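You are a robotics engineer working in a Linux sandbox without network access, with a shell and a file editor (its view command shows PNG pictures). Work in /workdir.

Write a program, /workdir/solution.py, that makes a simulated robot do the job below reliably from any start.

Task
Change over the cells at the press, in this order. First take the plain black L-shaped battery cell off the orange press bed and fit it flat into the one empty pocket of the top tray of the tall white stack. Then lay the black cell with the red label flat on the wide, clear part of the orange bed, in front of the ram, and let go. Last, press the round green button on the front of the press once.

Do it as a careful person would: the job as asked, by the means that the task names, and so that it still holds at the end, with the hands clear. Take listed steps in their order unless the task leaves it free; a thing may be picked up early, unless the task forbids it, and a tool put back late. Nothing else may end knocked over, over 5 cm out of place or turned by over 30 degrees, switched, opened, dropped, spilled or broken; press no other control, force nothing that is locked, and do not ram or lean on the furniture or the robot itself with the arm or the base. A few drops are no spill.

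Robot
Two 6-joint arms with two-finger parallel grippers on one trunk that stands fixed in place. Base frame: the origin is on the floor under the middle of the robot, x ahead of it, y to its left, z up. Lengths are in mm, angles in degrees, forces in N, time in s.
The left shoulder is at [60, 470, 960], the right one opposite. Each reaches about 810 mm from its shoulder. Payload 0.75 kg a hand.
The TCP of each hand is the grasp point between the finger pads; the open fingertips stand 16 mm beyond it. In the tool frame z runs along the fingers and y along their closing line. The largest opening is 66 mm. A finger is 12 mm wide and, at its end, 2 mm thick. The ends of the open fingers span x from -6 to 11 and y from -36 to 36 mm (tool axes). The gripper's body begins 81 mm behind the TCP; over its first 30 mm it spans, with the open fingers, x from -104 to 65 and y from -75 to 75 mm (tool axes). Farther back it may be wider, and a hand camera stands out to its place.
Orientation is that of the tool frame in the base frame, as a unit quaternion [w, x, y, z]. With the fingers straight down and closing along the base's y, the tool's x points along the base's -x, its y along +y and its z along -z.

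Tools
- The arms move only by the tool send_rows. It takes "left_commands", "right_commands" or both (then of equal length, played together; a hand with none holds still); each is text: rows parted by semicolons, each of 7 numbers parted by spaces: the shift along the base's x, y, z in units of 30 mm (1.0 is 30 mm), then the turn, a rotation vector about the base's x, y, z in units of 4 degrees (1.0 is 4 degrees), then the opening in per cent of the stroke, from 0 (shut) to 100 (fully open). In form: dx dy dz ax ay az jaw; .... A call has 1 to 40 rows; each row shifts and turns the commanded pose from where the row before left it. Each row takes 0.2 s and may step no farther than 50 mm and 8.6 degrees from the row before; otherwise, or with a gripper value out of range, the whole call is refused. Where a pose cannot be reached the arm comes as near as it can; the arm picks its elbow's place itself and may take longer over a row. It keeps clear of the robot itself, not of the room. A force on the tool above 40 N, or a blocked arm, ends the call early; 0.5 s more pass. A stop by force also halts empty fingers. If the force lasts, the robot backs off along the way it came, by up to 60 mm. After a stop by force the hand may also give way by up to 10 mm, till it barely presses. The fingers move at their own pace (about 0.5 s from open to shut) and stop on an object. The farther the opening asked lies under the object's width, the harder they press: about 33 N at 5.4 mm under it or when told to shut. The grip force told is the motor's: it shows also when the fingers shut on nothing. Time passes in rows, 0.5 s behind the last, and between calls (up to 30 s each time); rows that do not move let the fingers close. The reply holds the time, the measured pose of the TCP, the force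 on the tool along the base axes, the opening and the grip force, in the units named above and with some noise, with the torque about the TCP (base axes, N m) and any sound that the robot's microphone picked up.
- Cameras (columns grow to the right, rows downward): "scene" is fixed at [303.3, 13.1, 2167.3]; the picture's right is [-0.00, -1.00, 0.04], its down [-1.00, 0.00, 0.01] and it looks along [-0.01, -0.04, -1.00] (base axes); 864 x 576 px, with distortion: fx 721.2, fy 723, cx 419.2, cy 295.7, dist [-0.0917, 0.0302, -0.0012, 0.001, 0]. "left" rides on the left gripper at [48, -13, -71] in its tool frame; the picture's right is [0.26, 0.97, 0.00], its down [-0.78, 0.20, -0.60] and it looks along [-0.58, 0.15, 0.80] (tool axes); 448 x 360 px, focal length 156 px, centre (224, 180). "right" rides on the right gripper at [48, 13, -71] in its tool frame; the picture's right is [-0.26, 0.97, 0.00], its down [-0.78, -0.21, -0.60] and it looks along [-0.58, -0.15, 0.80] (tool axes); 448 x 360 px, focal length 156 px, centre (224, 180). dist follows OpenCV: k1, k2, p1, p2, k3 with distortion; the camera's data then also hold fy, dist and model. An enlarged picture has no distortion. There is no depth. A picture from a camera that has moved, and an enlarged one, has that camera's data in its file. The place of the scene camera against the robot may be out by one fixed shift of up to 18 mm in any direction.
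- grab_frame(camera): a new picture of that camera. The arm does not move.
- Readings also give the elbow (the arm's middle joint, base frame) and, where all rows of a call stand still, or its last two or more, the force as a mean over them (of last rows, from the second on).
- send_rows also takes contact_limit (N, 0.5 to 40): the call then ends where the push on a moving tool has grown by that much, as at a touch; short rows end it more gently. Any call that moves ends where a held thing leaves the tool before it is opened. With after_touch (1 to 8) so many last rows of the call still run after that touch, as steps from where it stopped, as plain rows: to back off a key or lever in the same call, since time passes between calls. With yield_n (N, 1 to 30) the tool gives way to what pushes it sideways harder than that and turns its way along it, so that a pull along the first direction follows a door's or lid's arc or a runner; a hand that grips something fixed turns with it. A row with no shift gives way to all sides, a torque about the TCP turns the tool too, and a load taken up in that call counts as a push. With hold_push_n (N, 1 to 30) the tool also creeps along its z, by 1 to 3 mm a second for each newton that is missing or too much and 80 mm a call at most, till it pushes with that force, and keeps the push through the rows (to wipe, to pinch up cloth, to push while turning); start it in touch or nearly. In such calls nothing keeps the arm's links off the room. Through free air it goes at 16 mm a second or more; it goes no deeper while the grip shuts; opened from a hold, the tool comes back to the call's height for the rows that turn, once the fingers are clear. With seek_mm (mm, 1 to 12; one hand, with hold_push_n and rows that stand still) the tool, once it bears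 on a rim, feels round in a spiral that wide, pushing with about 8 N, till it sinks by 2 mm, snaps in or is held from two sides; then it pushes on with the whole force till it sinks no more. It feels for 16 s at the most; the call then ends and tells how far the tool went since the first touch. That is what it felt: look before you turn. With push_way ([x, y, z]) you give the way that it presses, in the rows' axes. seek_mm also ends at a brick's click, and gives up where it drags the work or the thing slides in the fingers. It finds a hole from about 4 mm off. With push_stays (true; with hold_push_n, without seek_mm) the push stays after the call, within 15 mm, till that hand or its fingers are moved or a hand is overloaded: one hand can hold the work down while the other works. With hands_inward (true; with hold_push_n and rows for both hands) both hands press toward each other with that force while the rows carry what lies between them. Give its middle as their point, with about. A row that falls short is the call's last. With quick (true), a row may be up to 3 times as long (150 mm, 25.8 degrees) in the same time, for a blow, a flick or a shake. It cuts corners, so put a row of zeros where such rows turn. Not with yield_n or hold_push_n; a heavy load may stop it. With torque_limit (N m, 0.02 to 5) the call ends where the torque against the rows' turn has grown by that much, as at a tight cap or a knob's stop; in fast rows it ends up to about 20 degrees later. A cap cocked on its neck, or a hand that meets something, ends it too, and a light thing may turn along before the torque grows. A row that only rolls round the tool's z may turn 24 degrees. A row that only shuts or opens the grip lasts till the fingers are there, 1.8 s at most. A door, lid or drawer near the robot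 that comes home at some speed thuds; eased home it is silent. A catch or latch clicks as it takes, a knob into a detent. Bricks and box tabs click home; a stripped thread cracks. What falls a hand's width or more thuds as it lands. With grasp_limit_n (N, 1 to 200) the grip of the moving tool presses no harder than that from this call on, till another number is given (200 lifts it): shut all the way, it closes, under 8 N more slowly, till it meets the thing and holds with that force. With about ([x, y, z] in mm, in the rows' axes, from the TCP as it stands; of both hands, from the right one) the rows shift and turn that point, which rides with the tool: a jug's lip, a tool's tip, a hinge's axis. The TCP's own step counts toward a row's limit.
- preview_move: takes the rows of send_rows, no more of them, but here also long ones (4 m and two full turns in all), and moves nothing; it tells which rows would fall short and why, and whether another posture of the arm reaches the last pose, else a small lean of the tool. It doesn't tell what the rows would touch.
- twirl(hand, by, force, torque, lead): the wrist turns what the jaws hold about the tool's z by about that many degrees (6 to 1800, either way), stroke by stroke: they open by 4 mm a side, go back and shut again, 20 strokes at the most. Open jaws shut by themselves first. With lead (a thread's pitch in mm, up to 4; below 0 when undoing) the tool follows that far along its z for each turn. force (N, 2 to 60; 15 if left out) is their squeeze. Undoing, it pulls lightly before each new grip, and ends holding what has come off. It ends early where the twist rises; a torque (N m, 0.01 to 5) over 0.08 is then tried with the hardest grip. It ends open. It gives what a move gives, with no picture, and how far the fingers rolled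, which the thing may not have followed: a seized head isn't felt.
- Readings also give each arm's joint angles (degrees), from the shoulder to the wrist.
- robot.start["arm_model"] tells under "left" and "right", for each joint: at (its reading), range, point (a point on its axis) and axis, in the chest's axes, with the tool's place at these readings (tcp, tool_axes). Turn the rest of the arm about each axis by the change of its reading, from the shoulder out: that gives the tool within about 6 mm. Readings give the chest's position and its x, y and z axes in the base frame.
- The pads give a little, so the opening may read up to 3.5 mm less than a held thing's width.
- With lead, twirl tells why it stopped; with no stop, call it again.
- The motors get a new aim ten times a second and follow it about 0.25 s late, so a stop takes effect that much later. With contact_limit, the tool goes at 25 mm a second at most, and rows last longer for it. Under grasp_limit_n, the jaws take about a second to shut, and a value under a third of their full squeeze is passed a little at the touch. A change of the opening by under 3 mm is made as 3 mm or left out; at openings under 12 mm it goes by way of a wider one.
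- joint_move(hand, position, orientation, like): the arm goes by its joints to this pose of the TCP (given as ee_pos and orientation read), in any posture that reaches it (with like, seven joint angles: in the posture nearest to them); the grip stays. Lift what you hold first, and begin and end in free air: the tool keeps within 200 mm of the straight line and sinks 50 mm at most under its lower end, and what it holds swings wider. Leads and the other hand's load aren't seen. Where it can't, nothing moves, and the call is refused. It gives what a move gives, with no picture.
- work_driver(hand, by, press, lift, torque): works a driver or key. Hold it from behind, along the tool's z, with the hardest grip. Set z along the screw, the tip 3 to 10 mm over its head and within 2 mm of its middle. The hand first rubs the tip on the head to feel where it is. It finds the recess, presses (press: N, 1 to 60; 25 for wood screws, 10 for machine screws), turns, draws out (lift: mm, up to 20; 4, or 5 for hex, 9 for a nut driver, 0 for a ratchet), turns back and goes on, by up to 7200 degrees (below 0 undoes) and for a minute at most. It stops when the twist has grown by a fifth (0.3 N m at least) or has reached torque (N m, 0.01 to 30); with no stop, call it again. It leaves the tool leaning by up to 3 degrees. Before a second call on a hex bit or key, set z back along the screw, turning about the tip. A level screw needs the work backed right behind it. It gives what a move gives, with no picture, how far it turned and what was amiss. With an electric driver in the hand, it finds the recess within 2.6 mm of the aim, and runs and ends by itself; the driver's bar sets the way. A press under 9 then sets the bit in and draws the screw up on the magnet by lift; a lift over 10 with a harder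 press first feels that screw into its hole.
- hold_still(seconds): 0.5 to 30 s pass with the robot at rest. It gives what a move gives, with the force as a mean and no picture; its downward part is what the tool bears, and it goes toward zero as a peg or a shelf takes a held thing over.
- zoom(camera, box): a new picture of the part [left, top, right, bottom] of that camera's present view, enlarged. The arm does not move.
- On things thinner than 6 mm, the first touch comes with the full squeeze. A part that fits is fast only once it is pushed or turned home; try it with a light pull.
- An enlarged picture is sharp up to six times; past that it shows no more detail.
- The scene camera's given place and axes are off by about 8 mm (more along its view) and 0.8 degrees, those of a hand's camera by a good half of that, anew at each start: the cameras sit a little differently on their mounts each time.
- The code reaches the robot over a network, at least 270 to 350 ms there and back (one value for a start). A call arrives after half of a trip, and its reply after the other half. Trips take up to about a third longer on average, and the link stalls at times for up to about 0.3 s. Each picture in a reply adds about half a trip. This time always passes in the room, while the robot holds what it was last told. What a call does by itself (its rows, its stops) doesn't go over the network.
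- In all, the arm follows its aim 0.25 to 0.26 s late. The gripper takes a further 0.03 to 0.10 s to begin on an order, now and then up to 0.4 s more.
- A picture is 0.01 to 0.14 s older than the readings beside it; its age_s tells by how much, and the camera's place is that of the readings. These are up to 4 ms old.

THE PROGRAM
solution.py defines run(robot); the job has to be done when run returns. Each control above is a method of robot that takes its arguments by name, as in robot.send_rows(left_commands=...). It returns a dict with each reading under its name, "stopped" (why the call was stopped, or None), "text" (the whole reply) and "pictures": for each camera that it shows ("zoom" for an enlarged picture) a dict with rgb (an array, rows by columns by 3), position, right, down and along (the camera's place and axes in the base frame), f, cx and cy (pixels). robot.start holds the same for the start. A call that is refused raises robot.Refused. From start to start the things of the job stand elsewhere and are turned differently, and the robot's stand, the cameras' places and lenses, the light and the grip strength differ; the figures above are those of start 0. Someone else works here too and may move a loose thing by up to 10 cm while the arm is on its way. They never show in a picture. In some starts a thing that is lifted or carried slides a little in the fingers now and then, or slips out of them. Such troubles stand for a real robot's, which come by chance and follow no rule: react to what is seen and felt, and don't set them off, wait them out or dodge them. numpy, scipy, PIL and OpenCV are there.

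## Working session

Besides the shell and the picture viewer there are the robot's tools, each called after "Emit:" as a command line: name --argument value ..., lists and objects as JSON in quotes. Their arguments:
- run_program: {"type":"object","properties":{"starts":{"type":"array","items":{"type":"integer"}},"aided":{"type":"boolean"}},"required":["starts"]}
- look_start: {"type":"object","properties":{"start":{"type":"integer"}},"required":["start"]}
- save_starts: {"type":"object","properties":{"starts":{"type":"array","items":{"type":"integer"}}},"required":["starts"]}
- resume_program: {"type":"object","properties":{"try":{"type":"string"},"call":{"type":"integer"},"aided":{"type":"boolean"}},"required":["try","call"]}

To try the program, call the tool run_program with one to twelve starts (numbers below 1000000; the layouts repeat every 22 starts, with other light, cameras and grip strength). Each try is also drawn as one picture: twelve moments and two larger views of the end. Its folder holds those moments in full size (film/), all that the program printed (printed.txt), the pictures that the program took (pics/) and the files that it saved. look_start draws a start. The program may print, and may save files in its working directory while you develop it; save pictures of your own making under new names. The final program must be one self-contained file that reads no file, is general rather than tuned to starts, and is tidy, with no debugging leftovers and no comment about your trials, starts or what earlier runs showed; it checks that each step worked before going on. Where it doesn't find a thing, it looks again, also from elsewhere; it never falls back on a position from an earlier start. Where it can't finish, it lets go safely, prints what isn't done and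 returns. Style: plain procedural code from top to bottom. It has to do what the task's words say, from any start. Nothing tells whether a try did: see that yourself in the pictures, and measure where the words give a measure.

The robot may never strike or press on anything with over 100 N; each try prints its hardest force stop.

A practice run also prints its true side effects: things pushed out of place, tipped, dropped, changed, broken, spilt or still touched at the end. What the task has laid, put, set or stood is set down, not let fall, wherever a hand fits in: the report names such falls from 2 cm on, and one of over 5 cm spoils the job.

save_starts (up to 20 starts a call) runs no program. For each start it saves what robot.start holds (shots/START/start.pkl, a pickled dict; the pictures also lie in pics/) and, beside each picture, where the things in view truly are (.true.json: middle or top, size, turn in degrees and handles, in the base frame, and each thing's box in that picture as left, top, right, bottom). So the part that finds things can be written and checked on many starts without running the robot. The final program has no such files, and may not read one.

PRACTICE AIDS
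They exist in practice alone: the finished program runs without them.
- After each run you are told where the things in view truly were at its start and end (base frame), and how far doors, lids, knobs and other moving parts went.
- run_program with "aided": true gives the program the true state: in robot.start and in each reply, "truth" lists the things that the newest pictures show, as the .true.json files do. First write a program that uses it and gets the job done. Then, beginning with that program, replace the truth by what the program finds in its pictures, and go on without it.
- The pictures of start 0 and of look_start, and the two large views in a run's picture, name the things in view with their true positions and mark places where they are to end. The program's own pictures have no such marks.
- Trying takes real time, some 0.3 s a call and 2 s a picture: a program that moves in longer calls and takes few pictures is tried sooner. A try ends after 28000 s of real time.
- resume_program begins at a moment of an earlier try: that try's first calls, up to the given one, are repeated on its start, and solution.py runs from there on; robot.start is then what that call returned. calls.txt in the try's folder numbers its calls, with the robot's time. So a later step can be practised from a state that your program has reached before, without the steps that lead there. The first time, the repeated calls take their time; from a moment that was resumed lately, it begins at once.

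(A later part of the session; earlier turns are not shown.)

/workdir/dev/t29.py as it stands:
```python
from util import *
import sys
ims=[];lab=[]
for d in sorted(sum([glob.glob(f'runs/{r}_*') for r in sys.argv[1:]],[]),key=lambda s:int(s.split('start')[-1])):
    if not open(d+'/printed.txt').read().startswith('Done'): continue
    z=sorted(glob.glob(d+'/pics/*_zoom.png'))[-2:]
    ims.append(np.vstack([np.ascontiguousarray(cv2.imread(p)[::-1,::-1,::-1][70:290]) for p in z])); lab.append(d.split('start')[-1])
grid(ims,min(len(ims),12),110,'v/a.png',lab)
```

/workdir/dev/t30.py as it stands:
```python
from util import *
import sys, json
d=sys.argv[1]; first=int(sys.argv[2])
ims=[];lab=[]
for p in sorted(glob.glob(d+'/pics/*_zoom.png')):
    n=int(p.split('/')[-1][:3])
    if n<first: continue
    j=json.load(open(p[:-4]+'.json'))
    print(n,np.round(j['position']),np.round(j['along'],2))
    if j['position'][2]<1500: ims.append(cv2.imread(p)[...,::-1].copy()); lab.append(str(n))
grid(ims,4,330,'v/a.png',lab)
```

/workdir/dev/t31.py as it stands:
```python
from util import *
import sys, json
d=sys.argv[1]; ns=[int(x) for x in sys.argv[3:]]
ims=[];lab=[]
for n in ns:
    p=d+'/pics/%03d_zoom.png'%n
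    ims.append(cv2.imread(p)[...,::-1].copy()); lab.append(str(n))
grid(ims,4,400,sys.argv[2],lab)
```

```bash
cd /workdir; ls runs/054_start90/pics/*.png | head -40 | xargs -n1 basename | tr '\n' ' '; python3 dev/t31.py runs/054_start90 v/a.png 18 21 23 25 27 29 31 33 35 37 39 41 2>&1 | tail -3
```

```text
000_left.png 000_right.png 000_scene.png 005_zoom.png 006_zoom.png 009_zoom.png 012_zoom.png 015_zoom.png 018_zoom.png 021_zoom.png 023_zoom.png 026_zoom.png 028_zoom.png 031_zoom.png 033_zoom.png 036_zoom.png 038_zoom.png 041_zoom.png 046_zoom.png 049_zoom.png 051_zoom.png 054_zoom.png 056_zoom.png 059_zoom.png 061_zoom.png 064_zoom.png 066_zoom.png 069_zoom.png 074_zoom.png 076_zoom.png 079_zoom.png 081_zoom.png 083_zoom.png 086_zoom.png 088_zoom.png 090_zoom.png 093_zoom.png 095_zoom.png 100_zoom.png 102_zoom.png     ims.append(cv2.imread(p)[...,::-1].copy()); lab.append(str(n))
               ~~~~~~~~~~~~~^^^^^^^^^^
TypeError: 'NoneType' object is not subscriptable
```

```bash
cd /workdir; python3 dev/t31.py runs/054_start90 v/a.png 18 21 23 26 28 31 33 36 38 41 46 49 51 54 56 59 2>&1 | tail -3; cat dev/wrap.py; cat dev/build.py
```

```text
# ---- development wrapper: records all calls and traces the steps
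import pickle as _pk, time as _tm, traceback as _tb
np.set_printoptions(precision=1, suppress=True, linewidth=200)
_LOG = []; _OUT = []
def _say(*a):
    _OUT.append(' '.join(str(x) for x in a))
class _Rec:
    def __init__(s, r): s.r = r; s.start = r.start; s.Refused = r.Refused
    def __getattr__(s, n):
        def f(**k):
            out = getattr(s.r, n)(**k)
            _LOG.append((n, k, out))
            if out.get('stopped'): _say('  STOP', len(_LOG), out['stopped'])
            for l in out.get('text', '').split('\n'):
                if 'sound' in l.lower() or 'heard' in l.lower(): _say('  SOUND', len(_LOG), l[:200])
            return out
        return f
def _p(f):
    if f is None: return None
    return np.r_[f[:3, 3], heading(f), np.degrees(f[:2, 2]) * np.sign(f[2, 2])]
def _hook(name, show):
    old = globals()[name]
    def f(*a, **k):
        out = old(*a, **k)
        try: _say('%3d %s' % (len(_LOG), name + ('@%.0f' % a[0]['reply']['clock'] if name in ('move', 'set_opening') else '')), show(out, *a, **k))
        except Exception as e: _say(name, 'hook failed', repr(e))
        return out
    globals()[name] = f
_FITS = []
_fit = fit
def fit(picture, image, edges, guess, doubt):
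    out = _fit(picture, image, edges, guess, doubt)
    _FITS.append((len(_LOG), dict(picture), edges, guess, out)); return out
_lf = lambda: '%.2f/%d' % _FITS[-1][4][1:]
_hook('find_bed', lambda o, p: o and _p(o['pose']))
_hook('match_tray', lambda o, *a: (_p(o['pose']), o['pocket'][:2], round(o['score'], 2)))
_hook('match_cell', lambda o, p, g, *a: (g['name'], _p(o[0]), round(o[1], 2)))
_hook('fix', lambda o, arm, p, g, anew=False: (g['name'], o, arm['error'], 'edges' in g and '%.2f/%d' % max((f[4][1:] for f in _FITS[-(6 if anew else 1):]), key=lambda r: r[1])))
_hook('measure_cell', lambda o, *a: (_p(o), _lf()))
_hook('calibrate_camera', lambda o, arm, *a: (arm['calibrated'], arm['mount'][:3, 3], _lf()))
_hook('plan_grip', lambda o, *a: (round(o[0], 1), o[2], _p(o[3]), o[4]))
_hook('move', lambda o, arm, *g, touch=False, **k: (arm['hand'][0] + 'T' * bool(touch), _p(g[-1] @ pose(TIP)), 'miss', difference(g[-1], true_pose(arm)), 'w', float(reading(arm, 'grip_width')), 'e%d' % reading(arm, 'joint angles')[3], 'F', reading(arm, 'contact_force').round()))
_hook('set_opening', lambda o, arm, w: (w, float(reading(arm, 'grip_width')), float(reading(arm, 'gripper_force'))))
_hook('pick', lambda o, *a: o is not None)
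_hook('put', lambda o, *a: o)
_hook('lies_in_pocket', lambda o, c, p: (bool(o), _p(inv(p) @ c)))
_hook('lies_on_bed', lambda o, c, p: (bool(o), _p(inv(p) @ c)))
_hook('measure_button', lambda o, arm, g: (o is not None and (inv(g) @ o)[:3, 3], _lf()))
_hook('counter_changed', lambda o, a, b: (bool(o), int(a.sum()), int(b.sum())))
_hook('press_button', lambda o, *a: o)
_run = run
def run(robot):
    t = _tm.process_time()
    try: _run(_Rec(robot))
    except Exception: _say(_tb.format_exc()); print(_tb.format_exc()[-900:])
    finally:
        _say('cpu', _tm.process_time() - t)
        if type(robot).__name__ != 'Replay':
            _pk.dump((robot.start, _LOG), open('log.pkl', 'wb'))
            open('trace.txt', 'w').write('\n'.join(_OUT).replace('array(', '').replace('np.float64', '').replace('np.True_', 'True').replace(',', '').replace("'", '').replace('(', '').replace(')', '').replace('   ', ' ').replace('  ', ' ') + '\n')
import glob,sys
src=''.join(open(f).read() for f in sorted(glob.glob('/workdir/src/*.py')))
src=src.rstrip('\n')+'\n'
open('/workdir/dev/core.py','w').write(src)
extra=''.join('\n\n'+open(f).read() for f in sys.argv[1:])
open('/workdir/solution.py','w').write(src+extra)
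```

View /workdir/v/a.png

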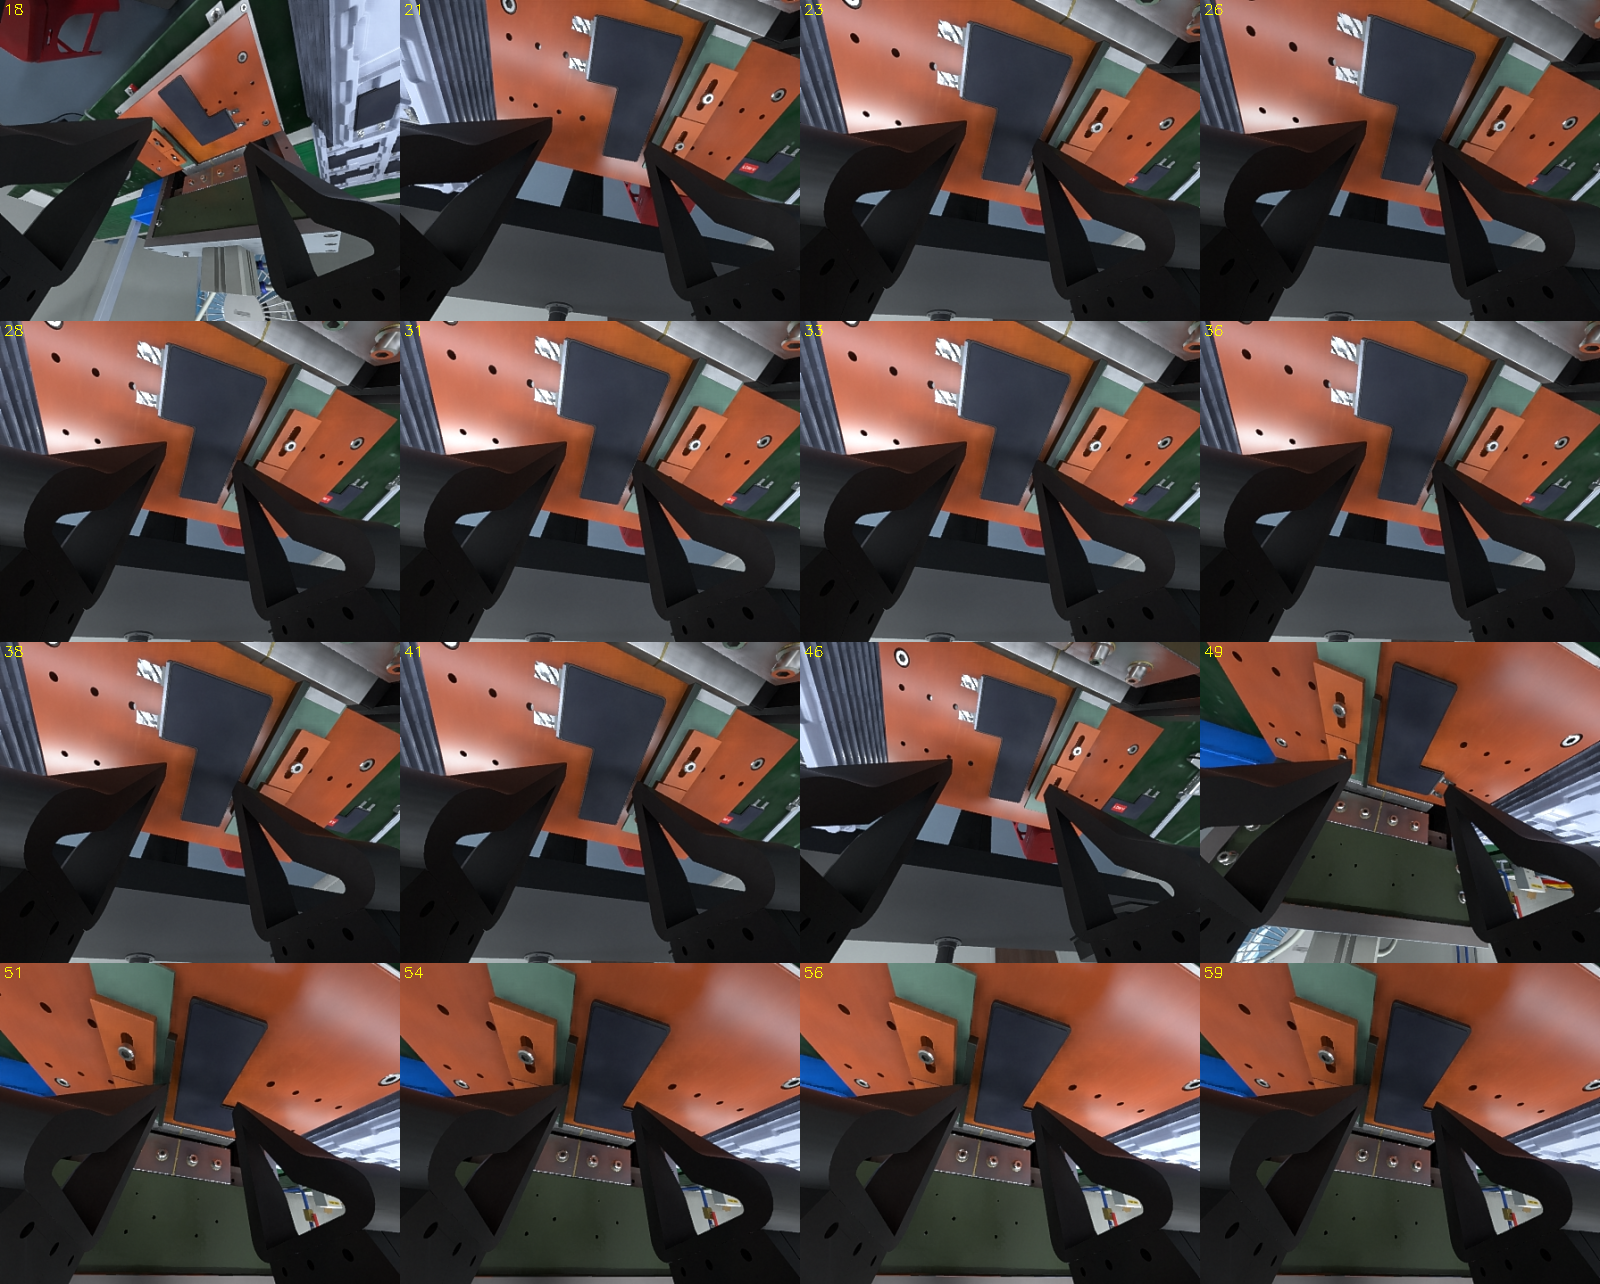

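```bash
cd /workdir; python3 dev/t30.py runs/054_start92 18 2>&1 | tail -20; cat runs/054_start92/printed.txt
```

```text
18 [ 351.  125. 1038.] [ 0.62 -0.46 -0.64]
20 [361. 101. 980.] [ 0.63 -0.48 -0.61]
23 [362. 101. 956.] [ 0.62 -0.49 -0.61]
25 [363. 100. 947.] [ 0.62 -0.49 -0.61]
28 [363. 100. 947.] [ 0.62 -0.49 -0.61]
40 [ 361.  144. 1798.] [-0.1  -0.15 -0.98]
41 [ 361.  144. 1798.] [-0.1  -0.15 -0.98]
44 [ 307.  337. 1166.] [ 0.76 -0.18 -0.62]
47 [ 334.   89. 1159.] [ 0.58 -0.51 -0.63]
50 [ 415.  204. 1026.] [ 0.71 -0.32 -0.62]
53 [501. 176. 982.] [-0.19 -0.08 -0.98]
55 [509. 174. 974.] [-0.19 -0.08 -0.98]
59 [ 510.  175. 1000.] [-0.22 -0.06 -0.97]
Not done: all three steps, as the plain cell could not be brought into its pocket.
```

View /workdir/v/a.png

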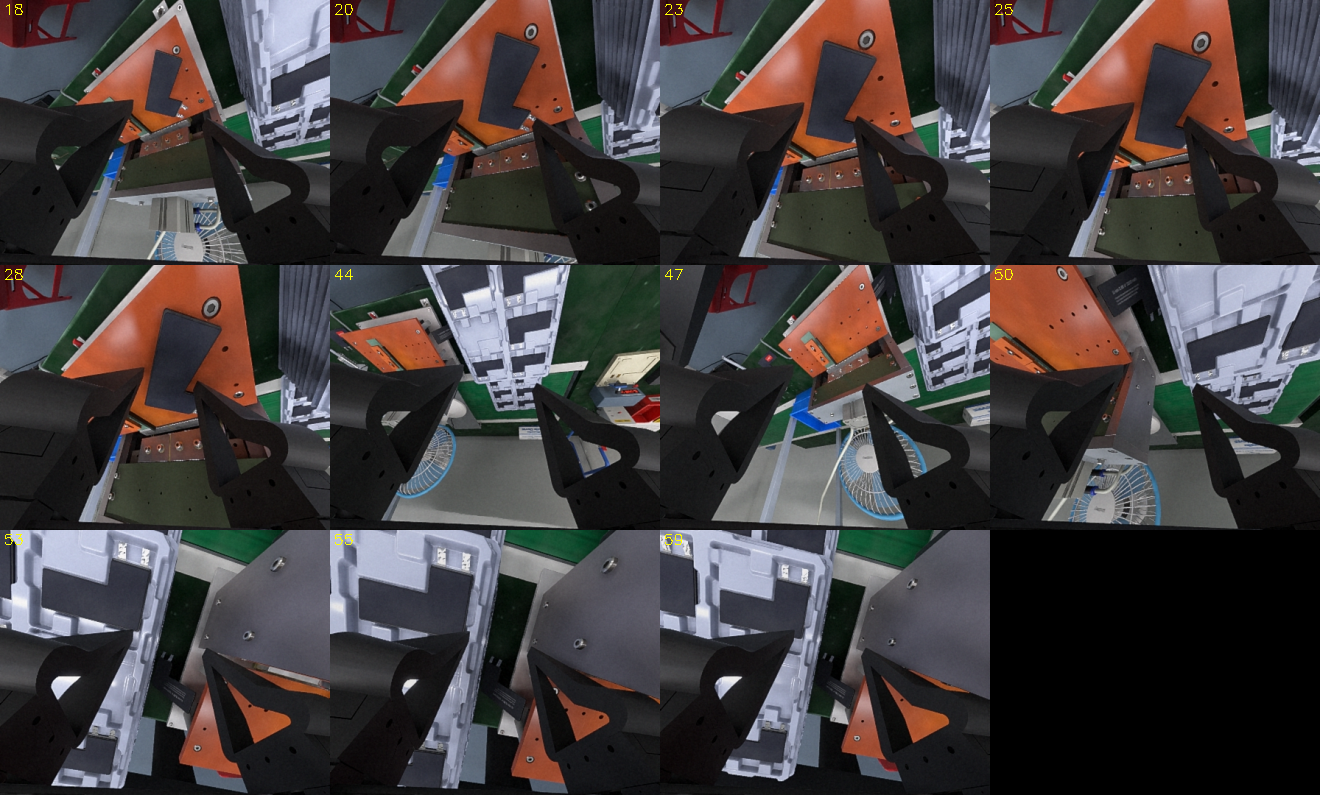

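View /workdir/runs/054_start92/film.png

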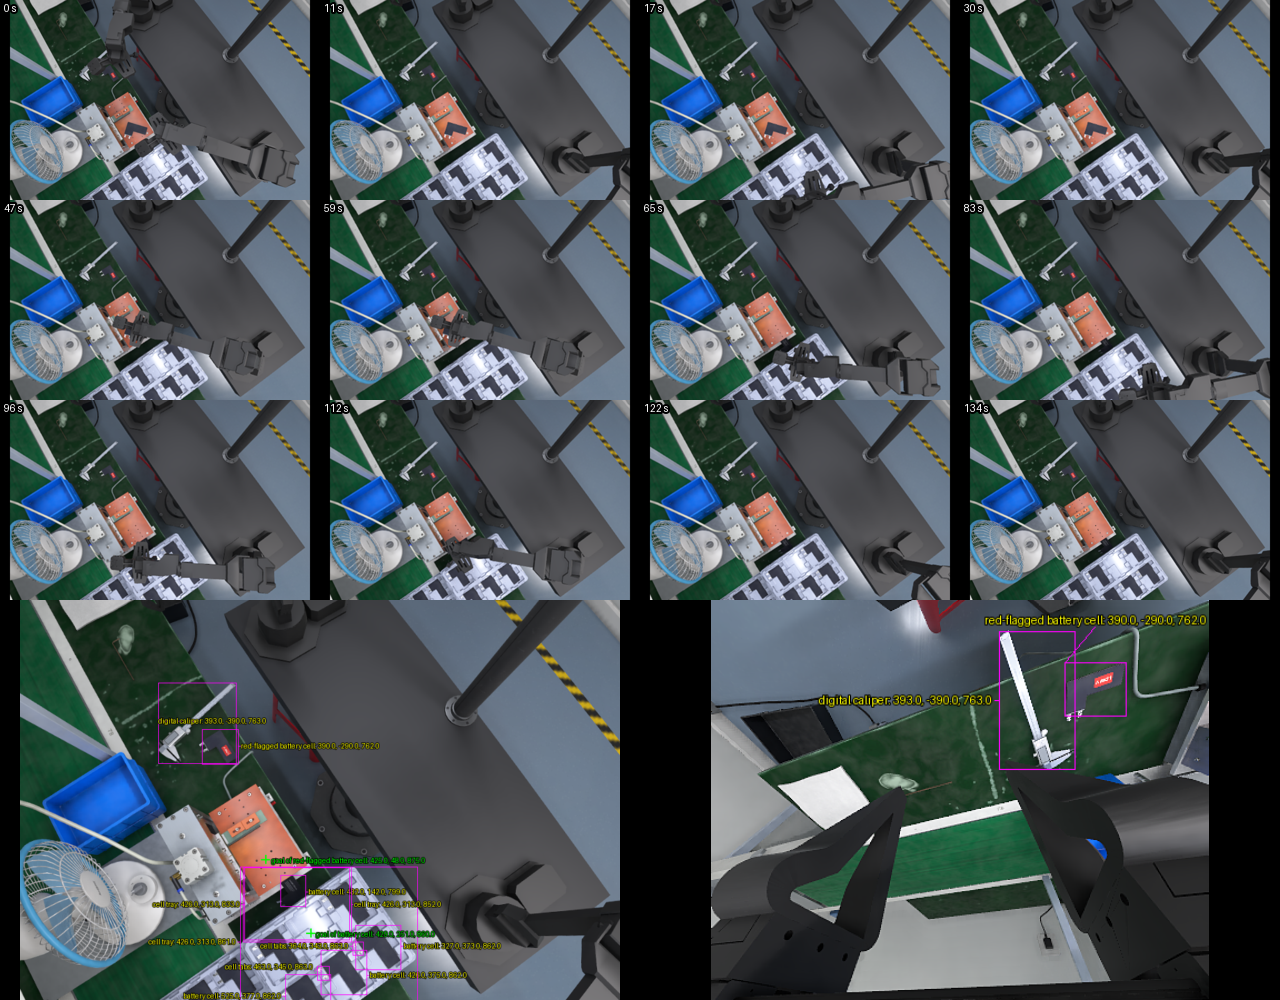

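```bash
cd /workdir; cp solution.py dev/final_054.py; cp -r src src_054; python3 dev/t29.py 054 | tail -3; cp v/a.png v/cnt054.png; python3 dev/build.py dev/wrap.py; grep -l "Not done" runs/*/printed.txt | while read f; do echo $f $(grep "Not done" $f | cut -c1-120); done; cat dev/t26.py
```

```text
runs/007_start0/printed.txt Not done: the plain cell is not in its pocket, the red-label cell not laid, the button not pressed.
runs/008_start0/printed.txt Not done: the plain cell is not in its pocket, the red-label cell not laid, the button not pressed.
runs/010_start0/printed.txt Not done: the red-label cell does not lie on the bed, the button is not pressed.
runs/012_start9/printed.txt Not done: the plain cell is not in its pocket, the red-label cell not laid, the button not pressed.
runs/013_start10/printed.txt Not done: the red-label cell does not lie on the bed, the button is not pressed.
runs/013_start11/printed.txt Not done: the press did not answer to the green button.
runs/022_start22/printed.txt Not done: the red-label cell does not lie on the bed, the button is not pressed.
runs/025_start11/printed.txt Not done: the press did not answer to the green button.
runs/026_start11/printed.txt Not done: the press did not answer to the green button.
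runs/027_start21/printed.txt Not done: the press did not answer to the green button.
runs/029_start30/printed.txt 190 False 8 30; Not done: the plain cell is not in its pocket, the red-label cell not laid, the button not pressed.
runs/030_start36/printed.txt Not done: the plain cell is not in its pocket, the red-label cell not laid, the button not pressed.
runs/031_start45/printed.txt -250 True 44 88; -60 True 115 157; -20 True 184 227; -200 False 254 282; Not done: the red-label cell does not lie on th
runs/032_start39/printed.txt Not done: all three steps, as the plain cell could not be brought into its pocket.
runs/032_start43/printed.txt Not done: all three steps, as the plain cell could not be brought into its pocket.
runs/033_start39/printed.txt Not done: the red-label cell and the button, as the cell could not be laid on the bed.
runs/034_start47/printed.txt Not done: the green button, as it was not found or the press did not answer to it.
runs/036_start11/printed.txt Not done: the green button, as it was not found or the press did not answer to it.
runs/036_start21/printed.txt Not done: the green button, as it was not found or the press did not answer to it.
runs/036_start45/printed.txt Not done: the green button, as it was not found or the press did not answer to it.
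runs/036_start47/printed.txt Not done: the green button, as it was not found or the press did not answer to it.
runs/037_start54/printed.txt Not done: the red-label cell and the button, as the cell could not be laid on the bed.
runs/037_start55/printed.txt Not done: all three steps, as the plain cell could not be brought into its pocket.
runs/044_start11/printed.txt Not done: the green button, as it was not found or the press did not answer to it.
runs/044_start21/printed.txt Not done: the green button, as it was not found or the press did not answer to it.
runs/044_start47/printed.txt Not done: the green button, as it was not found or the press did not answer to it.
runs/044_start53/printed.txt Not done: the green button, as it was not found or the press did not answer to it.
runs/044_start56/printed.txt Not done: the green button, as it was not found or the press did not answer to it.
runs/044_start57/printed.txt Not done: the green button, as it was not found or the press did not answer to it.
runs/044_start60/printed.txt Not done: the green button, as it was not found or the press did not answer to it.
runs/044_start62/printed.txt Not done: the green button, as it was not found or the press did not answer to it.
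runs/044_start64/printed.txt Not done: the green button, as it was not found or the press did not answer to it.
runs/044_start66/printed.txt Not done: the green button, as it was not found or the press did not answer to it.
runs/044_start69/printed.txt Not done: the green button, as it was not found or the press did not answer to it.
runs/044_start72/printed.txt Not done: the green button, as it was not found or the press did not answer to it.
runs/045_start21/printed.txt Not done: the green button, as it was not found or the press did not answer to it.
runs/045_start47/printed.txt Not done: the green button, as it was not found or the press did not answer to it.
runs/045_start53/printed.txt Not done: the green button, as it was not found or the press did not answer to it.
runs/045_start72/printed.txt Not done: the green button, as it was not found or the press did not answer to it.
runs/046_start82/printed.txt Not done: all three steps, as the plain cell could not be brought into its pocket.
runs/054_start90/printed.txt Not done: all three steps, as the plain cell could not be brought into its pocket.
runs/054_start92/printed.txt Not done: all three steps, as the plain cell could not be brought into its pocket.
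import glob,re,sys
for d in sorted(sum([glob.glob(f'runs/{r}_*') for r in sys.argv[1:]],[])):
    try: L=open(d+'/trace.txt').read().split('\n')
    except Exception: continue
    plan=None;last=None;grip=None;T={int(x.split()[0]):float(x.split()[1]) for x in open(d+'/calls.txt') if x[0].isdigit()}
    for i,l in enumerate(L):
        w=l.split()
        if len(w)<2: continue
        if w[1]=='plan_grip': plan=w[-3:]
        if w[1]=='measure_cell' and w[2]!='None': cell=[float(x) for x in re.findall(r'-?\d+\.\d*',l.split('[')[1].split(']')[0])]
        if w[1].startswith('move'):
            b=re.findall(r'\[([^\]]*)\]',l); last=([float(x) for x in b[0].split()],[float(x) for x in b[1].split()],0,w[2])
        if w[1].startswith('set_opening') and w[2]=='0' and plan:
            grip=dict(run=d[5:],call=w[0],arm=last[3],plan=plan,w=w[3],f=w[4],t=T[int(w[0])],z=round(last[0][2]+last[1][2]-cell[2],1),tilt=[round(a-b,1) for a,b in zip(last[0][4:],cell[4:])]);plan=None;slip=''
        if w[0]=='STOP' and 'left the tool' in l and grip:
            n=[x for x in L[i:i+4] if ' move' in x][0]; b=re.findall(r'\[([^\]]*)\]',n)
            p=[round(float(x)+float(y)) for x,y in zip(b[0].split()[:3],b[1].split()[:3])]
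            slip='SLIP row %s dt %.1f at %s'%(w[5],T[int(w[1])]-grip['t'],p)
        if grip and (w[1]=='put' or w[1]=='pick' and w[2]=='False'):
            print(*[grip[k] for k in('run','call','arm')],','.join(grip['plan']),'w',grip['w'],'f',grip['f'],'z',grip['z'],w[1],w[2],slip); grip=None
```

View /workdir/v/cnt054.png

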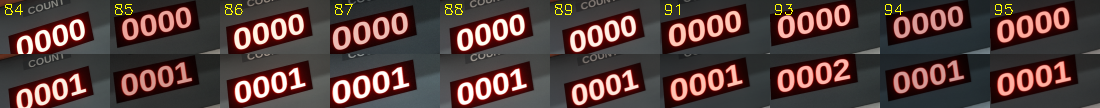

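Emit:
run_program --starts '[92]' --aided true

```text
start 92: the program ran to its end; ended at 349 s after 148 calls; force stops 1, the hardest at 40 N; side effects: none; picture: runs/055_start92/film.png
truly, at the start (base frame, mm): battery cell middle [424.0, 65.0, 877.0], turned -49.0 degrees; top tray middle right pocket top [429.0, 251.0, 860.0], turned -89.0 degrees; red-flagged battery cell middle [390.0, -290.0, 762.0], turned -90.0 degrees; orange press bed top [425.0, 48.0, 875.0], turned -90.0 degrees; green press button middle [368.0, -60.0, 836.0], slid to -0.0 (shut 0.0, open 3.0); cell tabs middle [368.0, 219.0, 863.0], turned to 12.7 degrees (shut 0.0, open 20.0); battery cell middle [330.0, 249.0, 862.0], turned -89.0 degrees; cell tabs middle [472.0, 66.0, 878.0], turned to 18.0 degrees (shut 0.0, open 20.0); cell tabs middle [364.0, 343.0, 863.0], turned to 17.4 degrees (shut 0.0, open 20.0); cell tray middle [426.0, 313.0, 861.0], turned -89.0 degrees; cell tray middle [426.0, 313.0, 852.0], turned -89.0 degrees; press ram middle [529.0, 0.0, 931.0], slid to 0.0 (shut 0.0, open 10.0); battery cell middle [327.0, 372.0, 862.0], turned -89.0 degrees; cell tray middle [426.0, 313.0, 842.0], turned -89.0 degrees; battery cell middle [528.0, 253.0, 862.0], turned -89.0 degrees; cell tray middle [426.0, 313.0, 833.0], turned -89.0 degrees
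truly, at the end (base frame, mm): battery cell middle [427.0, 250.0, 862.0], turned -89.0 degrees; top tray middle right pocket top [429.0, 250.0, 860.0], turned -89.0 degrees; red-flagged battery cell middle [424.0, 48.0, 877.0], turned -90.0 degrees; orange press bed top [425.0, 48.0, 875.0], turned -90.0 degrees; green press button middle [368.0, -60.0, 836.0], slid to -0.0 (shut 0.0, open 3.0); battery cell middle [326.0, 372.0, 862.0], turned -89.0 degrees; battery cell middle [426.0, 374.0, 862.0], turned -89.0 degrees; cell tabs middle [364.0, 343.0, 863.0], turned to 17.4 degrees (shut 0.0, open 20.0); cell tabs middle [464.0, 345.0, 863.0], turned to 17.3 degrees (shut 0.0, open 20.0); cell tray middle [426.0, 312.0, 861.0], turned -89.0 degrees; battery cell middle [525.0, 377.0, 862.0], turned -89.0 degrees; cell tray middle [427.0, 313.0, 852.0], turned -88.0 degrees; cell tray middle [426.0, 313.0, 842.0], turned -89.0 degrees; cell tray middle [426.0, 313.0, 833.0], turned -89.0 degrees; cell tray middle [426.0, 313.0, 823.0], turned -89.0 degrees; cell tray middle [426.0, 313.0, 814.0], turned -89.0 degrees
truly, parts that move: green press button slides from 0 (shut) to 3 (open) mm: -0 at the start, -0 to 2.5 on the way, -0 at the end; cell tabs turns from 0 (shut) to 20 (open) degrees: 12.7 at the start, 12.7 to 12.7 on the way, 12.7 at the end; cell tabs turns from 0 (shut) to 20 (open) degrees: 18 at the start, 18 to 18 on the way, 18 at the end; cell tabs turns from 0 (shut) to 20 (open) degrees: 17.4 at the start, 17.4 to 17.4 on the way, 17.4 at the end; press ram slides from 0 (shut) to 10 (open) mm: 0 at the start, 0 to 0 on the way, 0 at the end; press power switch turns from -22 (shut) to 22 (open) degrees: 22 at the start, 22 to 22 on the way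, 22 at the end; cell tabs turns from 0 (shut) to 20 (open) degrees: 17.4 at the start, 17.4 to 17.4 on the way, 17.4 at the end; cell tabs turns from 0 (shut) to 20 (open) degrees: 16.5 at the start, 16.5 to 16.5 on the way, 16.5 at the end
Done.
```

```bash
cd /workdir; tail -32 runs/054_start93/calls.txt | tr '\n' ';'; echo; ls runs/054_start93/pics/*.png | tail -12 | xargs -n1 basename | tr '\n' ' '; echo; sed -n 1,200p runs/055_start92/trace.txt | awk '$1>=21 && $1<=75' | cut -c1-200
```

```text
85 210.1 s send_rows;86 214.1 s send_rows;87 214.4 s zoom;88 216.9 s send_rows;89 217.2 s zoom;90 219.5 s send_rows;91 219.8 s zoom;92 222.1 s send_rows;93 222.5 s zoom;94 224.8 s send_rows;95 225.1 s zoom;96 227.4 s send_rows;97 227.7 s zoom;98 229.4 s send_rows;99 231.6 s send_rows;100 233.3 s send_rows;101 233.6 s zoom;102 242.2 s send_rows;103 244.5 s send_rows;104 244.8 s zoom;105 247.1 s send_rows;106 247.5 s zoom;107 249.5 s send_rows;108 249.9 s zoom;109 255.5 s send_rows;110 262.5 s send_rows;111 264.5 s send_rows;112 264.9 s zoom;113 266.9 s send_rows;114 269.4 s send_rows;115 278.2 s send_rows;116 279.5 s send_rows;
106_zoom.png 112_zoom.png 114_zoom.png 116_zoom.png 118_zoom.png 120_zoom.png 123_zoom.png 127_zoom.png 131_zoom.png 133_zoom.png 135_zoom.png 140_zoom.png 
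 21 move@55 l [415.7 55.9 877. -49.6 -9.9 11.9] miss [0. 0. 0. 0. 0. 0.] w 47.9 e78 F [-5. 6. 5.]
 22 set_opening@57 0 35.0 26.5
 23 move@59 l [415.3 55.5 912. -49.6 -9.8 11.8] miss [ 1.9 -1.1 -2.6 0.4 -0.2 -0. ] w 35.0 e74 F [-2. 2. -8.]
 23 pick True
 24 move@64 l [411.3 255.6 898.1 -89.3 -0.1 15. ] miss [-2.2 0.2 6.2 -0.4 1. -0.2] w 35.0 e104 F [ 1. -0. 5.]
 25 fix tray True [-4. 5.8 0.8 0.1 0.5 -0.4] 0.82/126
 26 move@67 l [411.4 255.5 874.9 -89.3 -0.2 15. ] miss [-1.3 -1.8 0.4 0.1 -0.1 -0.4] w 35.0 e106 F [ 2. -0. 4.]
 27 fix tray True [-3.6 6.2 0.6 0.2 0.8 -0.7] 0.82/101
 28 move@70 l [411.5 255.6 874.8 -89.3 -0.2 15.2] miss [ 1.1 1.6 1.1 -0.1 -0.2 0.1] w 35.0 e106 F [10. -6. -4.]
 29 fix tray True [-3.2 4.8 0.9 0. 0.8 -0.3] 0.80/101
 30 move@72 l [411.6 255.6 874.7 -89.2 -0.1 15.2] miss [-0.3 -0.6 -1.2 -0. 0.2 0.1] w 35.0 e106 F [-10. 6. -1.]
 31 fix tray True [-3.1 4.8 1. -0.1 0.8 -0.2] 0.80/99
 32 move@75 lT [411.5 255.6 861.3 -89.2 -0.4 15.3] miss [-1. -0.5 1.7 -0.4 -0.1 0.1] w 35.0 e108 F [ 4. -2. 8.]
 33 fix tray True [-2.2 4.8 0.7 0.2 0.9 -0.2] 0.83/87
 34 set_opening@78 40.0 40.1 0.2
 35 move@80 l [411.3 254.7 898.1 -89. -0.4 15.5] miss [-0.2 -0.9 0.5 -0.1 -0.4 -0.3] w 40.1 e105 F [-1. 0. -9.]
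 36 set_opening@82 66.0 66.0 0.0
 36 put True
 37 fix tray True [-3.6 6.3 1.4 0.4 0.9 -0.5] 0.85/119
 37 measure_cell [422.9 256. 859. -89.3 0.5 0.7] 0.97/97
 37 lies_in_pocket True [-0.1 -1.1 -1. -0.3 -0.7 0.6]
 38 move@91 l [ 330. 540. 1060. -0. -0. -0.] miss [ 2.8 -2.2 1.4 -0.9 -1. 0.3] w 66.0 e102 F [-10. -3. -8.]
 39 move@100 r [ 406. -3. 1000.6 53.4 -8.8 -11.9] miss [ 1.7 0.2 -12.7 -1.4 1. 0. ] w 66.0 e40 F [3. 3. 7.]
 40 fix bed True [-11.4 0.5 3.9 0.3 -1.7 -3.2] 0.94/200
 41 move@104 r [393.4 2.5 910.1 54.7 -8.6 -12.1] miss [-2.2 -3.3 -9.8 -1. 0.5 -0. ] w 66.0 e58 F [ 9. 12. 5.]
 42 calibrate_camera True [ 55.3 18.6 -77.8] 0.18/13
 44 move@115 r [ 330. -540. 1060. -0. -0. -0.] miss [ 3. 3.1 18.5 2.3 -1.4 0.2] w 66.0 e97 F [-10. 2. -8.]
 45 measure_cell [ 388.5 -288.5 757.7 -89.9 -0.4 0. ] 1.00/100
 45 match_cell bench [ 388.5 -288.5 757.7 -89.9 -0.4 0. ] 0.85
 45 measure_cell None 0.62/62
 45 measure_cell None 0.44/37
 45 measure_cell None 0.37/37
 45 match_cell bed None 0.0
 46 move@124 r [ 363.6 -302.3 864. 28.9 -13. -7.2] miss [-4.5 -2.3 -1.4 -0.9 1. -0. ] w 66.0 e127 F [-0. 1. 6.]
 47 fix bench True [-2.4 4.8 -1.2 0.2 -1.6 -3.4] False
 47 measure_cell [ 389.6 -286.8 758.3 -91. -0.3 -0.1] 1.00/100
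 47 match_cell bench [ 389.6 -286.8 758.3 -91. -0.3 -0.1] 0.87
 47 plan_grip 1.8 48.0 [426. 48. 875. -90. 0. 0.] 180 22 0
 48 move@129 r [ 377. -286.6 796.5 89. -0.7 -21.5] miss [-2.8 -0.6 -0.3 -0.2 1.1 0.2] w 66.0 e121 F [0. 0. 6.]
 49 fix bench True [-2.4 4.8 -1.2 0.2 -1.6 -3.4] False
 49 measure_cell None 0.07/7
 49 measure_cell None 0.48/42
 50 move@132 r [ 374. -287.3 831.3 89.1 0.4 -21.4] miss [ 3.5 0.8 1.5 0.3 -0.7 -0. ] w 66.0 e120 F [ -2. 1. -10.]
 51 set_opening@134 66.0 66.0 0.0
 51 pick False
 52 fix bench True [-2.4 4.8 -1.2 0.2 -1.6 -3.4] False
 52 measure_cell None 0.11/11
 52 measure_cell None 0.44/34
 53 move@139 r [ 364.7 -300.6 864.5 29. -13. -7.2] miss [-1.1 0.2 -1.1 -0.1 -0.6 -0.2] w 66.0 e127 F [-9. -6. -1.]
 54 fix bench True [-2.4 4.8 -1.2 0.2 -1.6 -3.4] False
 54 measure_cell [ 368.9 -336.4 757.7 -81.5 -0.4 0.2] 1.00/100
 54 match_cell bench [ 368.9 -336.4 757.7 -81.5 -0.4 0.2] 0.86
 54 plan_grip 2.3 57.0 [426. 48. 875. -90. 0. 0.] 180 22 -4.5
 55 move@145 r [ 352.1 -338.9 795.9 98.5 2.8 -21. ] miss [-2.1 -0.6 0.3 0.1 1.2 0.1] w 66.0 e126 F [3. 0. 6.]
 56 fix bench True [-2.4 4.8 -1.2 0.2 -1.6 -3.4] False
 56 measure_cell [ 371.4 -332.4 761.5 -81.4 -1.2 -1.3] 0.99/99
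 57 move@148 r [ 354.5 -335. 774.4 98.6 2.1 -22.4] miss [ 0.3 0.2 -0.3 0. 0.2 0. ] w 57.1 e127 F [3. 0. 4.]
 58 fix bench True [-2.4 4.8 -1.2 0.2 -1.6 -3.4] False
 58 measure_cell [ 370.9 -332.9 760.8 -81.6 -1.6 -1.7] 0.99/99
 59 move@151 rT [ 354. -335.5 761.6 98.4 1.7 -22.8] miss [ 0.4 0.8 1.8 0.2 -0.5 0. ] w 56.1 e128 F [ 5. -2. 12.]
 60 fix bench True [-2.4 4.8 -1.2 0.2 -1.6 -3.4] False
 60 measure_cell [ 371.1 -333.5 760.8 -81.6 -1.8 -1.9] 0.97/95
 61 move@153 rT [ 354.2 -336.1 759.6 98.4 1.5 -23. ] miss [ 1.1 1.3 3.6 0.2 -0.4 -0.2] w 57.5 e128 F [-9. -1. 14.]
 62 fix bench True [-2.4 4.8 -1.2 0.2 -1.6 -3.4] False
 62 measure_cell [ 370.7 -333.5 760.7 -81.4 -1.8 -1.8] 0.99/96
 63 move@156 r [ 355.4 -334.7 763.2 98.2 1. -23.2] miss [ 0.2 0. 0. -0. 0. -0.1] w 57.8 e128 F [-4. -2. 10.]
 64 set_opening@158 0 35.0 26.0
 65 move@160 r [ 356.2 -334.7 798.2 98.1 0.9 -23.2] miss [ 0.5 0.3 1.8 0.1 -0.6 0.1] w 35.0 e128 F [ -1. 2. -12.]
 65 pick True
 66 move@166 r [415.5 49.2 913. 89.5 -0.6 -21.6] miss [ -7.2 -56. -12.5 -1.1 0.4 -0.1] w 0.0 e62 F [ 9. 11. 3.]
 67 set_opening@167 40.0 40.1 0.1
 68 move@170 r [408. -7.4 935.2 89.4 -0. -20.5] miss [ 0.2 0.4 -4.8 -0.2 0.3 0.1] w 40.1 e58 F [-1. -1. -8.]
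 69 set_opening@171 66.0 66.0 0.0
 69 put False
 71 move@182 r [ 330. -540. 1060. -0. -0. -0.] miss [ 2.5 0.7 11.6 -0.5 -0.3 0.5] w 66.0 e98 F [-10. 4. -9.]
 72 measure_cell None 0.65/65
 72 measure_cell None 0.37/37
 72 measure_cell None 0.55/55
 72 measure_cell None 0.46/46
 72 match_cell bench None 0.0
 72 measure_cell [431.8 -56.9 869.9 -96.2 3.8 -6.8] 0.95/95
 72 match_cell bed [431.8 -56.9 869.9 -96.2 3.8 -6.8] 0.69
 73 move@192 r [412.7 -78. 976.1 48. -9.9 -11. ] miss [ -2.9 -0.2 -10.7 -0.6 -0.1 -0.4] w 66.0 e71 F [-8. -9. -2.]
 74 fix bed True [-2.8 3. -1.3 0.1 -2.2 -3.1] 0.94/211
 74 measure_cell [435.8 -55.2 875.9 -97.4 -1.1 -5.5] 0.90/86
 74 match_cell bed [435.8 -55.2 875.9 -97.4 -1.1 -5.5] 0.6
 74 lies_on_bed False [103.2 9.8 0.9 -7.4 5.5 -1.1]
 74 plan_grip 8.7 48.0 [426. 48. 875. -90. 0. 0.] 180 28 0
 75 move@198 r [423.3 -54. 914.6 82.6 -4.4 -31.4] miss [-1.6 -1.4 3.2 1.1 0.3 -0.5] w 66.0 e85 F [2. 1. 6.]
```

```bash
cd /workdir; sed -n 1,400p runs/055_start92/trace.txt | awk '$1>=75 || $1=="STOP" || $1=="SOUND"' | cut -c1-180 | grep -v "fix \|measure_cell None" | head -70; cat dev/replay.py; ls -la dev/x*.py; head -5 runs/054_start93/calls.txt
```

```text
 STOP 66 stopped in row 21 right hand: the held thing left the tool; the commanded pose is now the measured one
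 75 move@198 r [423.3 -54. 914.6 82.6 -4.4 -31.4] miss [-1.6 -1.4 3.2 1.1 0.3 -0.5] w 66.0 e85 F [2. 1. 6.]
 76 measure_cell [433.2 -54.6 882.1 -96. 4.3 -10. ] 0.96/96
 77 move@200 r [421.1 -54. 897. 84. 0.6 -35.2] miss [ 0.1 -0.5 0.1 -0. -0.2 -0.1] w 47.9 e87 F [2. 2. 6.]
 78 measure_cell [432.7 -55.4 883. -95.8 5.4 -9.8] 0.72/72
 79 move@203 rT [420.7 -54.8 886.1 84.2 1.6 -35. ] miss [ 1.7 -0.6 10.4 0.5 -1. 0.2] w 47.9 e87 F [-24. -17. 10.]
 80 measure_cell [432.6 -55.5 883.1 -95.9 5.4 -9.8] 0.74/74
 81 move@206 rT [420.6 -54.9 884.2 84.1 1.5 -35. ] miss [ 1.3 -0.4 12.7 0.6 -1. -0.1] w 47.9 e87 F [-12. -13. 18.]
 82 measure_cell [432.6 -55.4 883.1 -95.9 5.1 -9.8] 0.72/72
 83 move@208 rT [420.6 -54.8 882.2 84.1 1.3 -35. ] miss [ 1.1 -0. 15. 1.1 -0.8 -0.3] w 47.9 e87 F [-12. -13. 20.]
 84 measure_cell [432.6 -55.4 883. -95.9 5.3 -9.8] 0.73/73
 85 move@211 rT [420.6 -54.8 881.1 84.1 1.5 -35. ] miss [ 1.7 0.1 15.6 1. -1.3 -0.2] w 47.9 e87 F [-18. -16. 16.]
 86 measure_cell [432.6 -55.5 883.1 -96. 5.2 -9.8] 0.73/73
 STOP 87 stopped in row 6 right hand: the force on the tool passed its limit at 40 N the readings are from after the stop; the commanded pose is now the measured one
 87 move@214 rT [420.6 -54.9 881.2 84. 1.4 -35. ] miss [ 1.3 0.5 16. 0.9 -0.8 -0.5] w 47.9 e87 F [-5. -4. 3.]
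 88 measure_cell [432.5 -55.5 883.1 -95.9 5.1 -9.8] 0.74/74
 89 move@217 r [422.2 -54. 932.3 83.6 0.4 -35.8] miss [ 0.1 1.4 -4.1 -0.2 0.1 0.3] w 47.9 e84 F [-1. 0. -8.]
 90 set_opening@218 66.0 66.0 0.1
 90 pick False
 91 measure_cell [433. -54.4 881.9 -96.2 4.3 -9.9] 0.95/95
 91 lies_on_bed False [102.4 7. 6.9 -6.2 9.9 4.3]
 91 plan_grip 5.8 66.0 [426. 48. 875. -90. 0. 0.] 180 28 -9
 92 move@222 r [412. -52.8 922.6 83.8 0.5 -35. ] miss [ 0. -1.5 -0.8 -0.2 0.1 0.1] w 66.0 e87 F [5. 1. 6.]
 93 measure_cell [433.2 -54.9 882.5 -95.6 5.5 -9.8] 0.94/94
 94 move@224 r [412.3 -53.5 898.6 84.4 1.8 -35. ] miss [-0.5 -0.7 0.2 0.3 -0.2 0. ] w 66.0 e88 F [2. 2. 6.]
 95 measure_cell [433.1 -55.5 883.1 -95.4 5.8 -9.8] 0.75/75
 96 move@227 rT [412.2 -54.1 887.4 84.6 2.1 -35. ] miss [ 1.9 0.2 0.6 0.1 -0.2 -0.5] w 66.0 e88 F [-14. -10. -0.]
 97 measure_cell [432.9 -55.6 883.4 -95.5 6.3 -9.6] 0.71/67
 98 move@230 r [414.2 -53.8 888.3 84.2 1.6 -35.1] miss [ 0.5 0.3 0.3 -0.1 -0.1 0.1] w 66.0 e88 F [-6. -5. 1.]
 99 set_opening@232 0 35.0 26.3
100 move@234 r [415.2 -52.9 923.7 84.1 1.5 -35.1] miss [ 1.5 0. -1.6 -0.3 0.2 0.1] w 35.0 e85 F [-1. 1. -9.]
100 pick True
 STOP 101 stopped in row 8 right hand: the held thing left the tool; the commanded pose is now the measured one
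101 move@237 r [416.3 48.8 912.7 89.9 -0.8 -27.1] miss [-1.3 0.5 7.1 5.9 4.3 -3.4] w 0.0 e57 F [ 9. 11. 3.]
102 set_opening@238 40.0 40.1 0.1
103 move@241 r [414.1 50.1 954.9 86.4 1.2 -31.9] miss [ 2. 0.6 -5.7 -0.3 0.2 -0.5] w 40.1 e52 F [-1. -1. -8.]
104 set_opening@242 66.0 66.0 0.1
104 put False
106 move@254 r [ 330. -540. 1060. -0. -0. -0.] miss [ 1.3 -0. 13.4 -0.2 -0. 0.9] w 66.0 e99 F [-11. 2. -9.]
107 match_cell bench None 0.0
107 measure_cell [ 428.4 38.1 869.7 -101.3 0.4 0.2] 1.00/100
107 match_cell bed [ 428.4 38.1 869.7 -101.3 0.4 0.2] 0.69
109 move@265 r [411.7 15. 975.9 54. -8.7 -12. ] miss [-2.3 0.8 -9.4 -0.6 -0.5 -0.3] w 66.0 e42 F [-10. -16. -3.]
110 measure_cell [ 430.8 37.3 870.3 -101.3 1.1 -1.2] 1.00/100
110 match_cell bed [ 430.8 37.3 870.3 -101.3 1.1 -1.2] 0.7
110 lies_on_bed False [ 10.7 4.8 -4.7 -11.3 1.2 1.1]
110 plan_grip 2.2 57.0 [426. 48. 875. -90. 0. 0.] 180 22 -4.5
111 move@270 r [414.2 40.6 909. 78.7 -3.2 -22.2] miss [ 0.1 -3.5 -2.6 0.6 0.2 -0.2] w 66.0 e51 F [3. 4. 7.]
112 measure_cell [ 431.2 37.2 872. -101.4 0.5 -1.2] 1.00/100
113 move@273 r [414.5 40.5 885.6 78.6 -3.8 -22.2] miss [-1.7 0.8 -2.4 0.1 0.3 -0.2] w 57.1 e55 F [ 9. 11. 4.]
114 measure_cell [ 431. 36.1 873.1 -101.4 0.3 -0.9] 1.00/100
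115 move@276 rT [414.4 39.4 874.6 78.6 -3.9 -21.9] miss [-1. -1. 3.3 -0.1 0.1 0.3] w 56.8 e56 F [-0. -1. 8.]
116 measure_cell [ 430.9 36.3 873. -101.3 0.2 -1.1] 1.00/98
117 move@278 rT [414.2 39.6 872.5 78.7 -4.1 -22. ] miss [ 0.2 -0. 5.5 0.1 -0.3 0.2] w 57.1 e56 F [-15. -18. -1.]
118 measure_cell [ 430.7 36. 873.2 -101.3 0.1 -1. ] 1.00/98
119 move@281 r [414.6 39.6 878. 78.9 -4.4 -22.1] miss [ 0.5 0.5 1.6 0.1 -0.1 0.1] w 57.1 e55 F [-14. -19. -2.]
120 set_opening@283 0 34.7 25.4
121 move@285 r [416.1 41. 914.9 79. -4.7 -22.4] miss [ 0. -1. -3. -0.5 0.3 0.1] w 34.7 e50 F [-2. -3. -8.]
121 pick True
122 move@288 r [414.4 49.1 916.3 90.3 -0.3 -21.7] miss [ 0. -1.6 2. 0.3 0.1 -0.1] w 34.7 e40 F [-20. -23. -6.]
124 move@290 r [413.1 49.8 893.5 90. -0.4 -21.9] miss [ 0. 0.2 0.2 -0. -0.1 -0.2] w 34.7 e44 F [4. 5. 7.]
126 move@293 rT [413.2 49.8 880.2 89.9 -0.3 -22.3] miss [-0.7 0.4 -0.6 -0. 0.3 0.3] w 34.7 e47 F [20. 25. 2.]
128 set_opening@295 40.0 39.8 0.0
129 move@298 r [412.1 50.3 915.2 90.3 0.4 -22.8] miss [ 1.6 2.2 4.6 0.3 -0. 0.1] w 39.8 e40 F [ 2. 2. -3.]
130 set_opening@299 66.0 66.0 0.0
130 put True
131 measure_cell [424.8 49.1 871.9 -89.8 -0. -0.8] 1.00/100
131 lies_on_bed True [-1.1 -1.2 -3.1 0.2 0.8 -0. ]
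132 move@308 r [292.7 -60. 831.7 -0. -50.6 -0. ] miss [-1.4 -3.7 8.4 -2.2 -0.4 -0.6] w 66.0 e108 F [ -1. -12. 6.]
133 move@310 r [327.7 -60. 831.7 -0. -50.6 -0. ] miss [ 0.4 -0.2 -1.2 0. 0.1 0. ] w 66.0 e107 F [-3. -7. 4.]
# replays a logged run through the present solution.py (as long as the calls agree in kind)
import sys,pickle,glob,os
sys.path.insert(0,'/workdir/dev')
from util import *
import numpy as np
class End(BaseException):pass
class Replay:
    replay=True
    class Refused(Exception):pass
    def __init__(s,run,upto=9999):
        s.start,s.log=pickle.load(open(sorted(glob.glob(f'/workdir/runs/{run.rstrip(chr(47))}*/log.pkl'))[0],'rb'));s.k=0;s.upto=upto
    def __getattr__(s,n):
        def f(**k):
            if s.k>=min(s.upto,len(s.log)) or s.log[s.k][0]!=n:raise End()
            s.k+=1;return s.log[s.k-1][2]
        return f
def replay(run,upto=9999,own=True):
    G={'__name__':'sol'};src=sorted(glob.glob(f'/workdir/runs/{run}*/solution.py'))[0] if own else '/workdir/solution.py'
    exec(compile(open(src).read(),src,'exec'),G)
    try:G['run'](Replay(run,upto))
    except End:pass
    return G
def overlay(G,calls,s=2):
    ims=[]
    for c in calls:
        fs=[f for f in G['_FITS'] if f[0]==c]
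        if not fs: ims.append(G['_LOG'][c-1][2]['pictures']['zoom']['rgb']);continue
        p=fs[0][1];im=cv2.resize(p['rgb'],None,fx=s,fy=s,interpolation=cv2.INTER_CUBIC)
        best={}
        for f in fs:
            k=len(f[2][0])
            if k not in best or f[4][2]>=best[k][4][2]:best[k]=f
        for _,q,e,guess,out in best.values():
            for fr,col in((guess,(255,255,0)),(out[0],(0,255,0))):
                f=np.linalg.inv(q['eye'])@fr;low,high,ways,o=e
                facing=np.sum((np.linalg.inv(f)[:3,3]-high)*o,axis=1)>0
                P=G['apply'](f,np.where(facing[:,None],low,high));pl=G['pixels'](q,P);u=(pl+.5)*s-.5
                cl=G['sample'](q['clear'],pl[None],outside=0.)[0]
                for a,z,v in zip(u,P[:,2],cl):
                    if z>10 and abs(a).max()<5000 and v>.99:cv2.circle(im,(int(round(a[0]*16)),int(round(a[1]*16))),16 if col[0]==0 else 8,col,-1,cv2.LINE_AA,4)
        ims.append(im)
    return ims
if __name__=='__main__':
    run,cols,W=sys.argv[1],int(sys.argv[2]),int(sys.argv[3]);calls=[int(a) for a in sys.argv[4:]]
    G=replay(run,max(calls)+1)
    grid(overlay(G,calls),cols,W,'/workdir/v/a.png',calls)
-rw-r--r-- 1 agent agent 1126 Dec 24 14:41 dev/x1.py
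-rw-r--r-- 1 agent agent 1400 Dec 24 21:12 dev/x10.py
-rw-r--r-- 1 agent agent 1816 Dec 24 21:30 dev/x11.py
-rw-r--r-- 1 agent agent 1903 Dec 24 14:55 dev/x2.py
-rw-r--r-- 1 agent agent 1728 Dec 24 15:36 dev/x3.py
-rw-r--r-- 1 agent agent  579 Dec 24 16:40 dev/x4.py
-rw-r--r-- 1 agent agent 1970 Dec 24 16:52 dev/x5.py
-rw-r--r-- 1 agent agent  785 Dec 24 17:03 dev/x6.py
-rw-r--r-- 1 agent agent 1856 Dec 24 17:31 dev/x7.py
-rw-r--r-- 1 agent agent 1626 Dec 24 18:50 dev/x8.py
-rw-r--r-- 1 agent agent 1625 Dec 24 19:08 dev/x9.py
1 5.3 s send_rows
2 11.0 s send_rows
3 11.3 s zoom
4 11.8 s zoom
5 17.5 s send_rows
```

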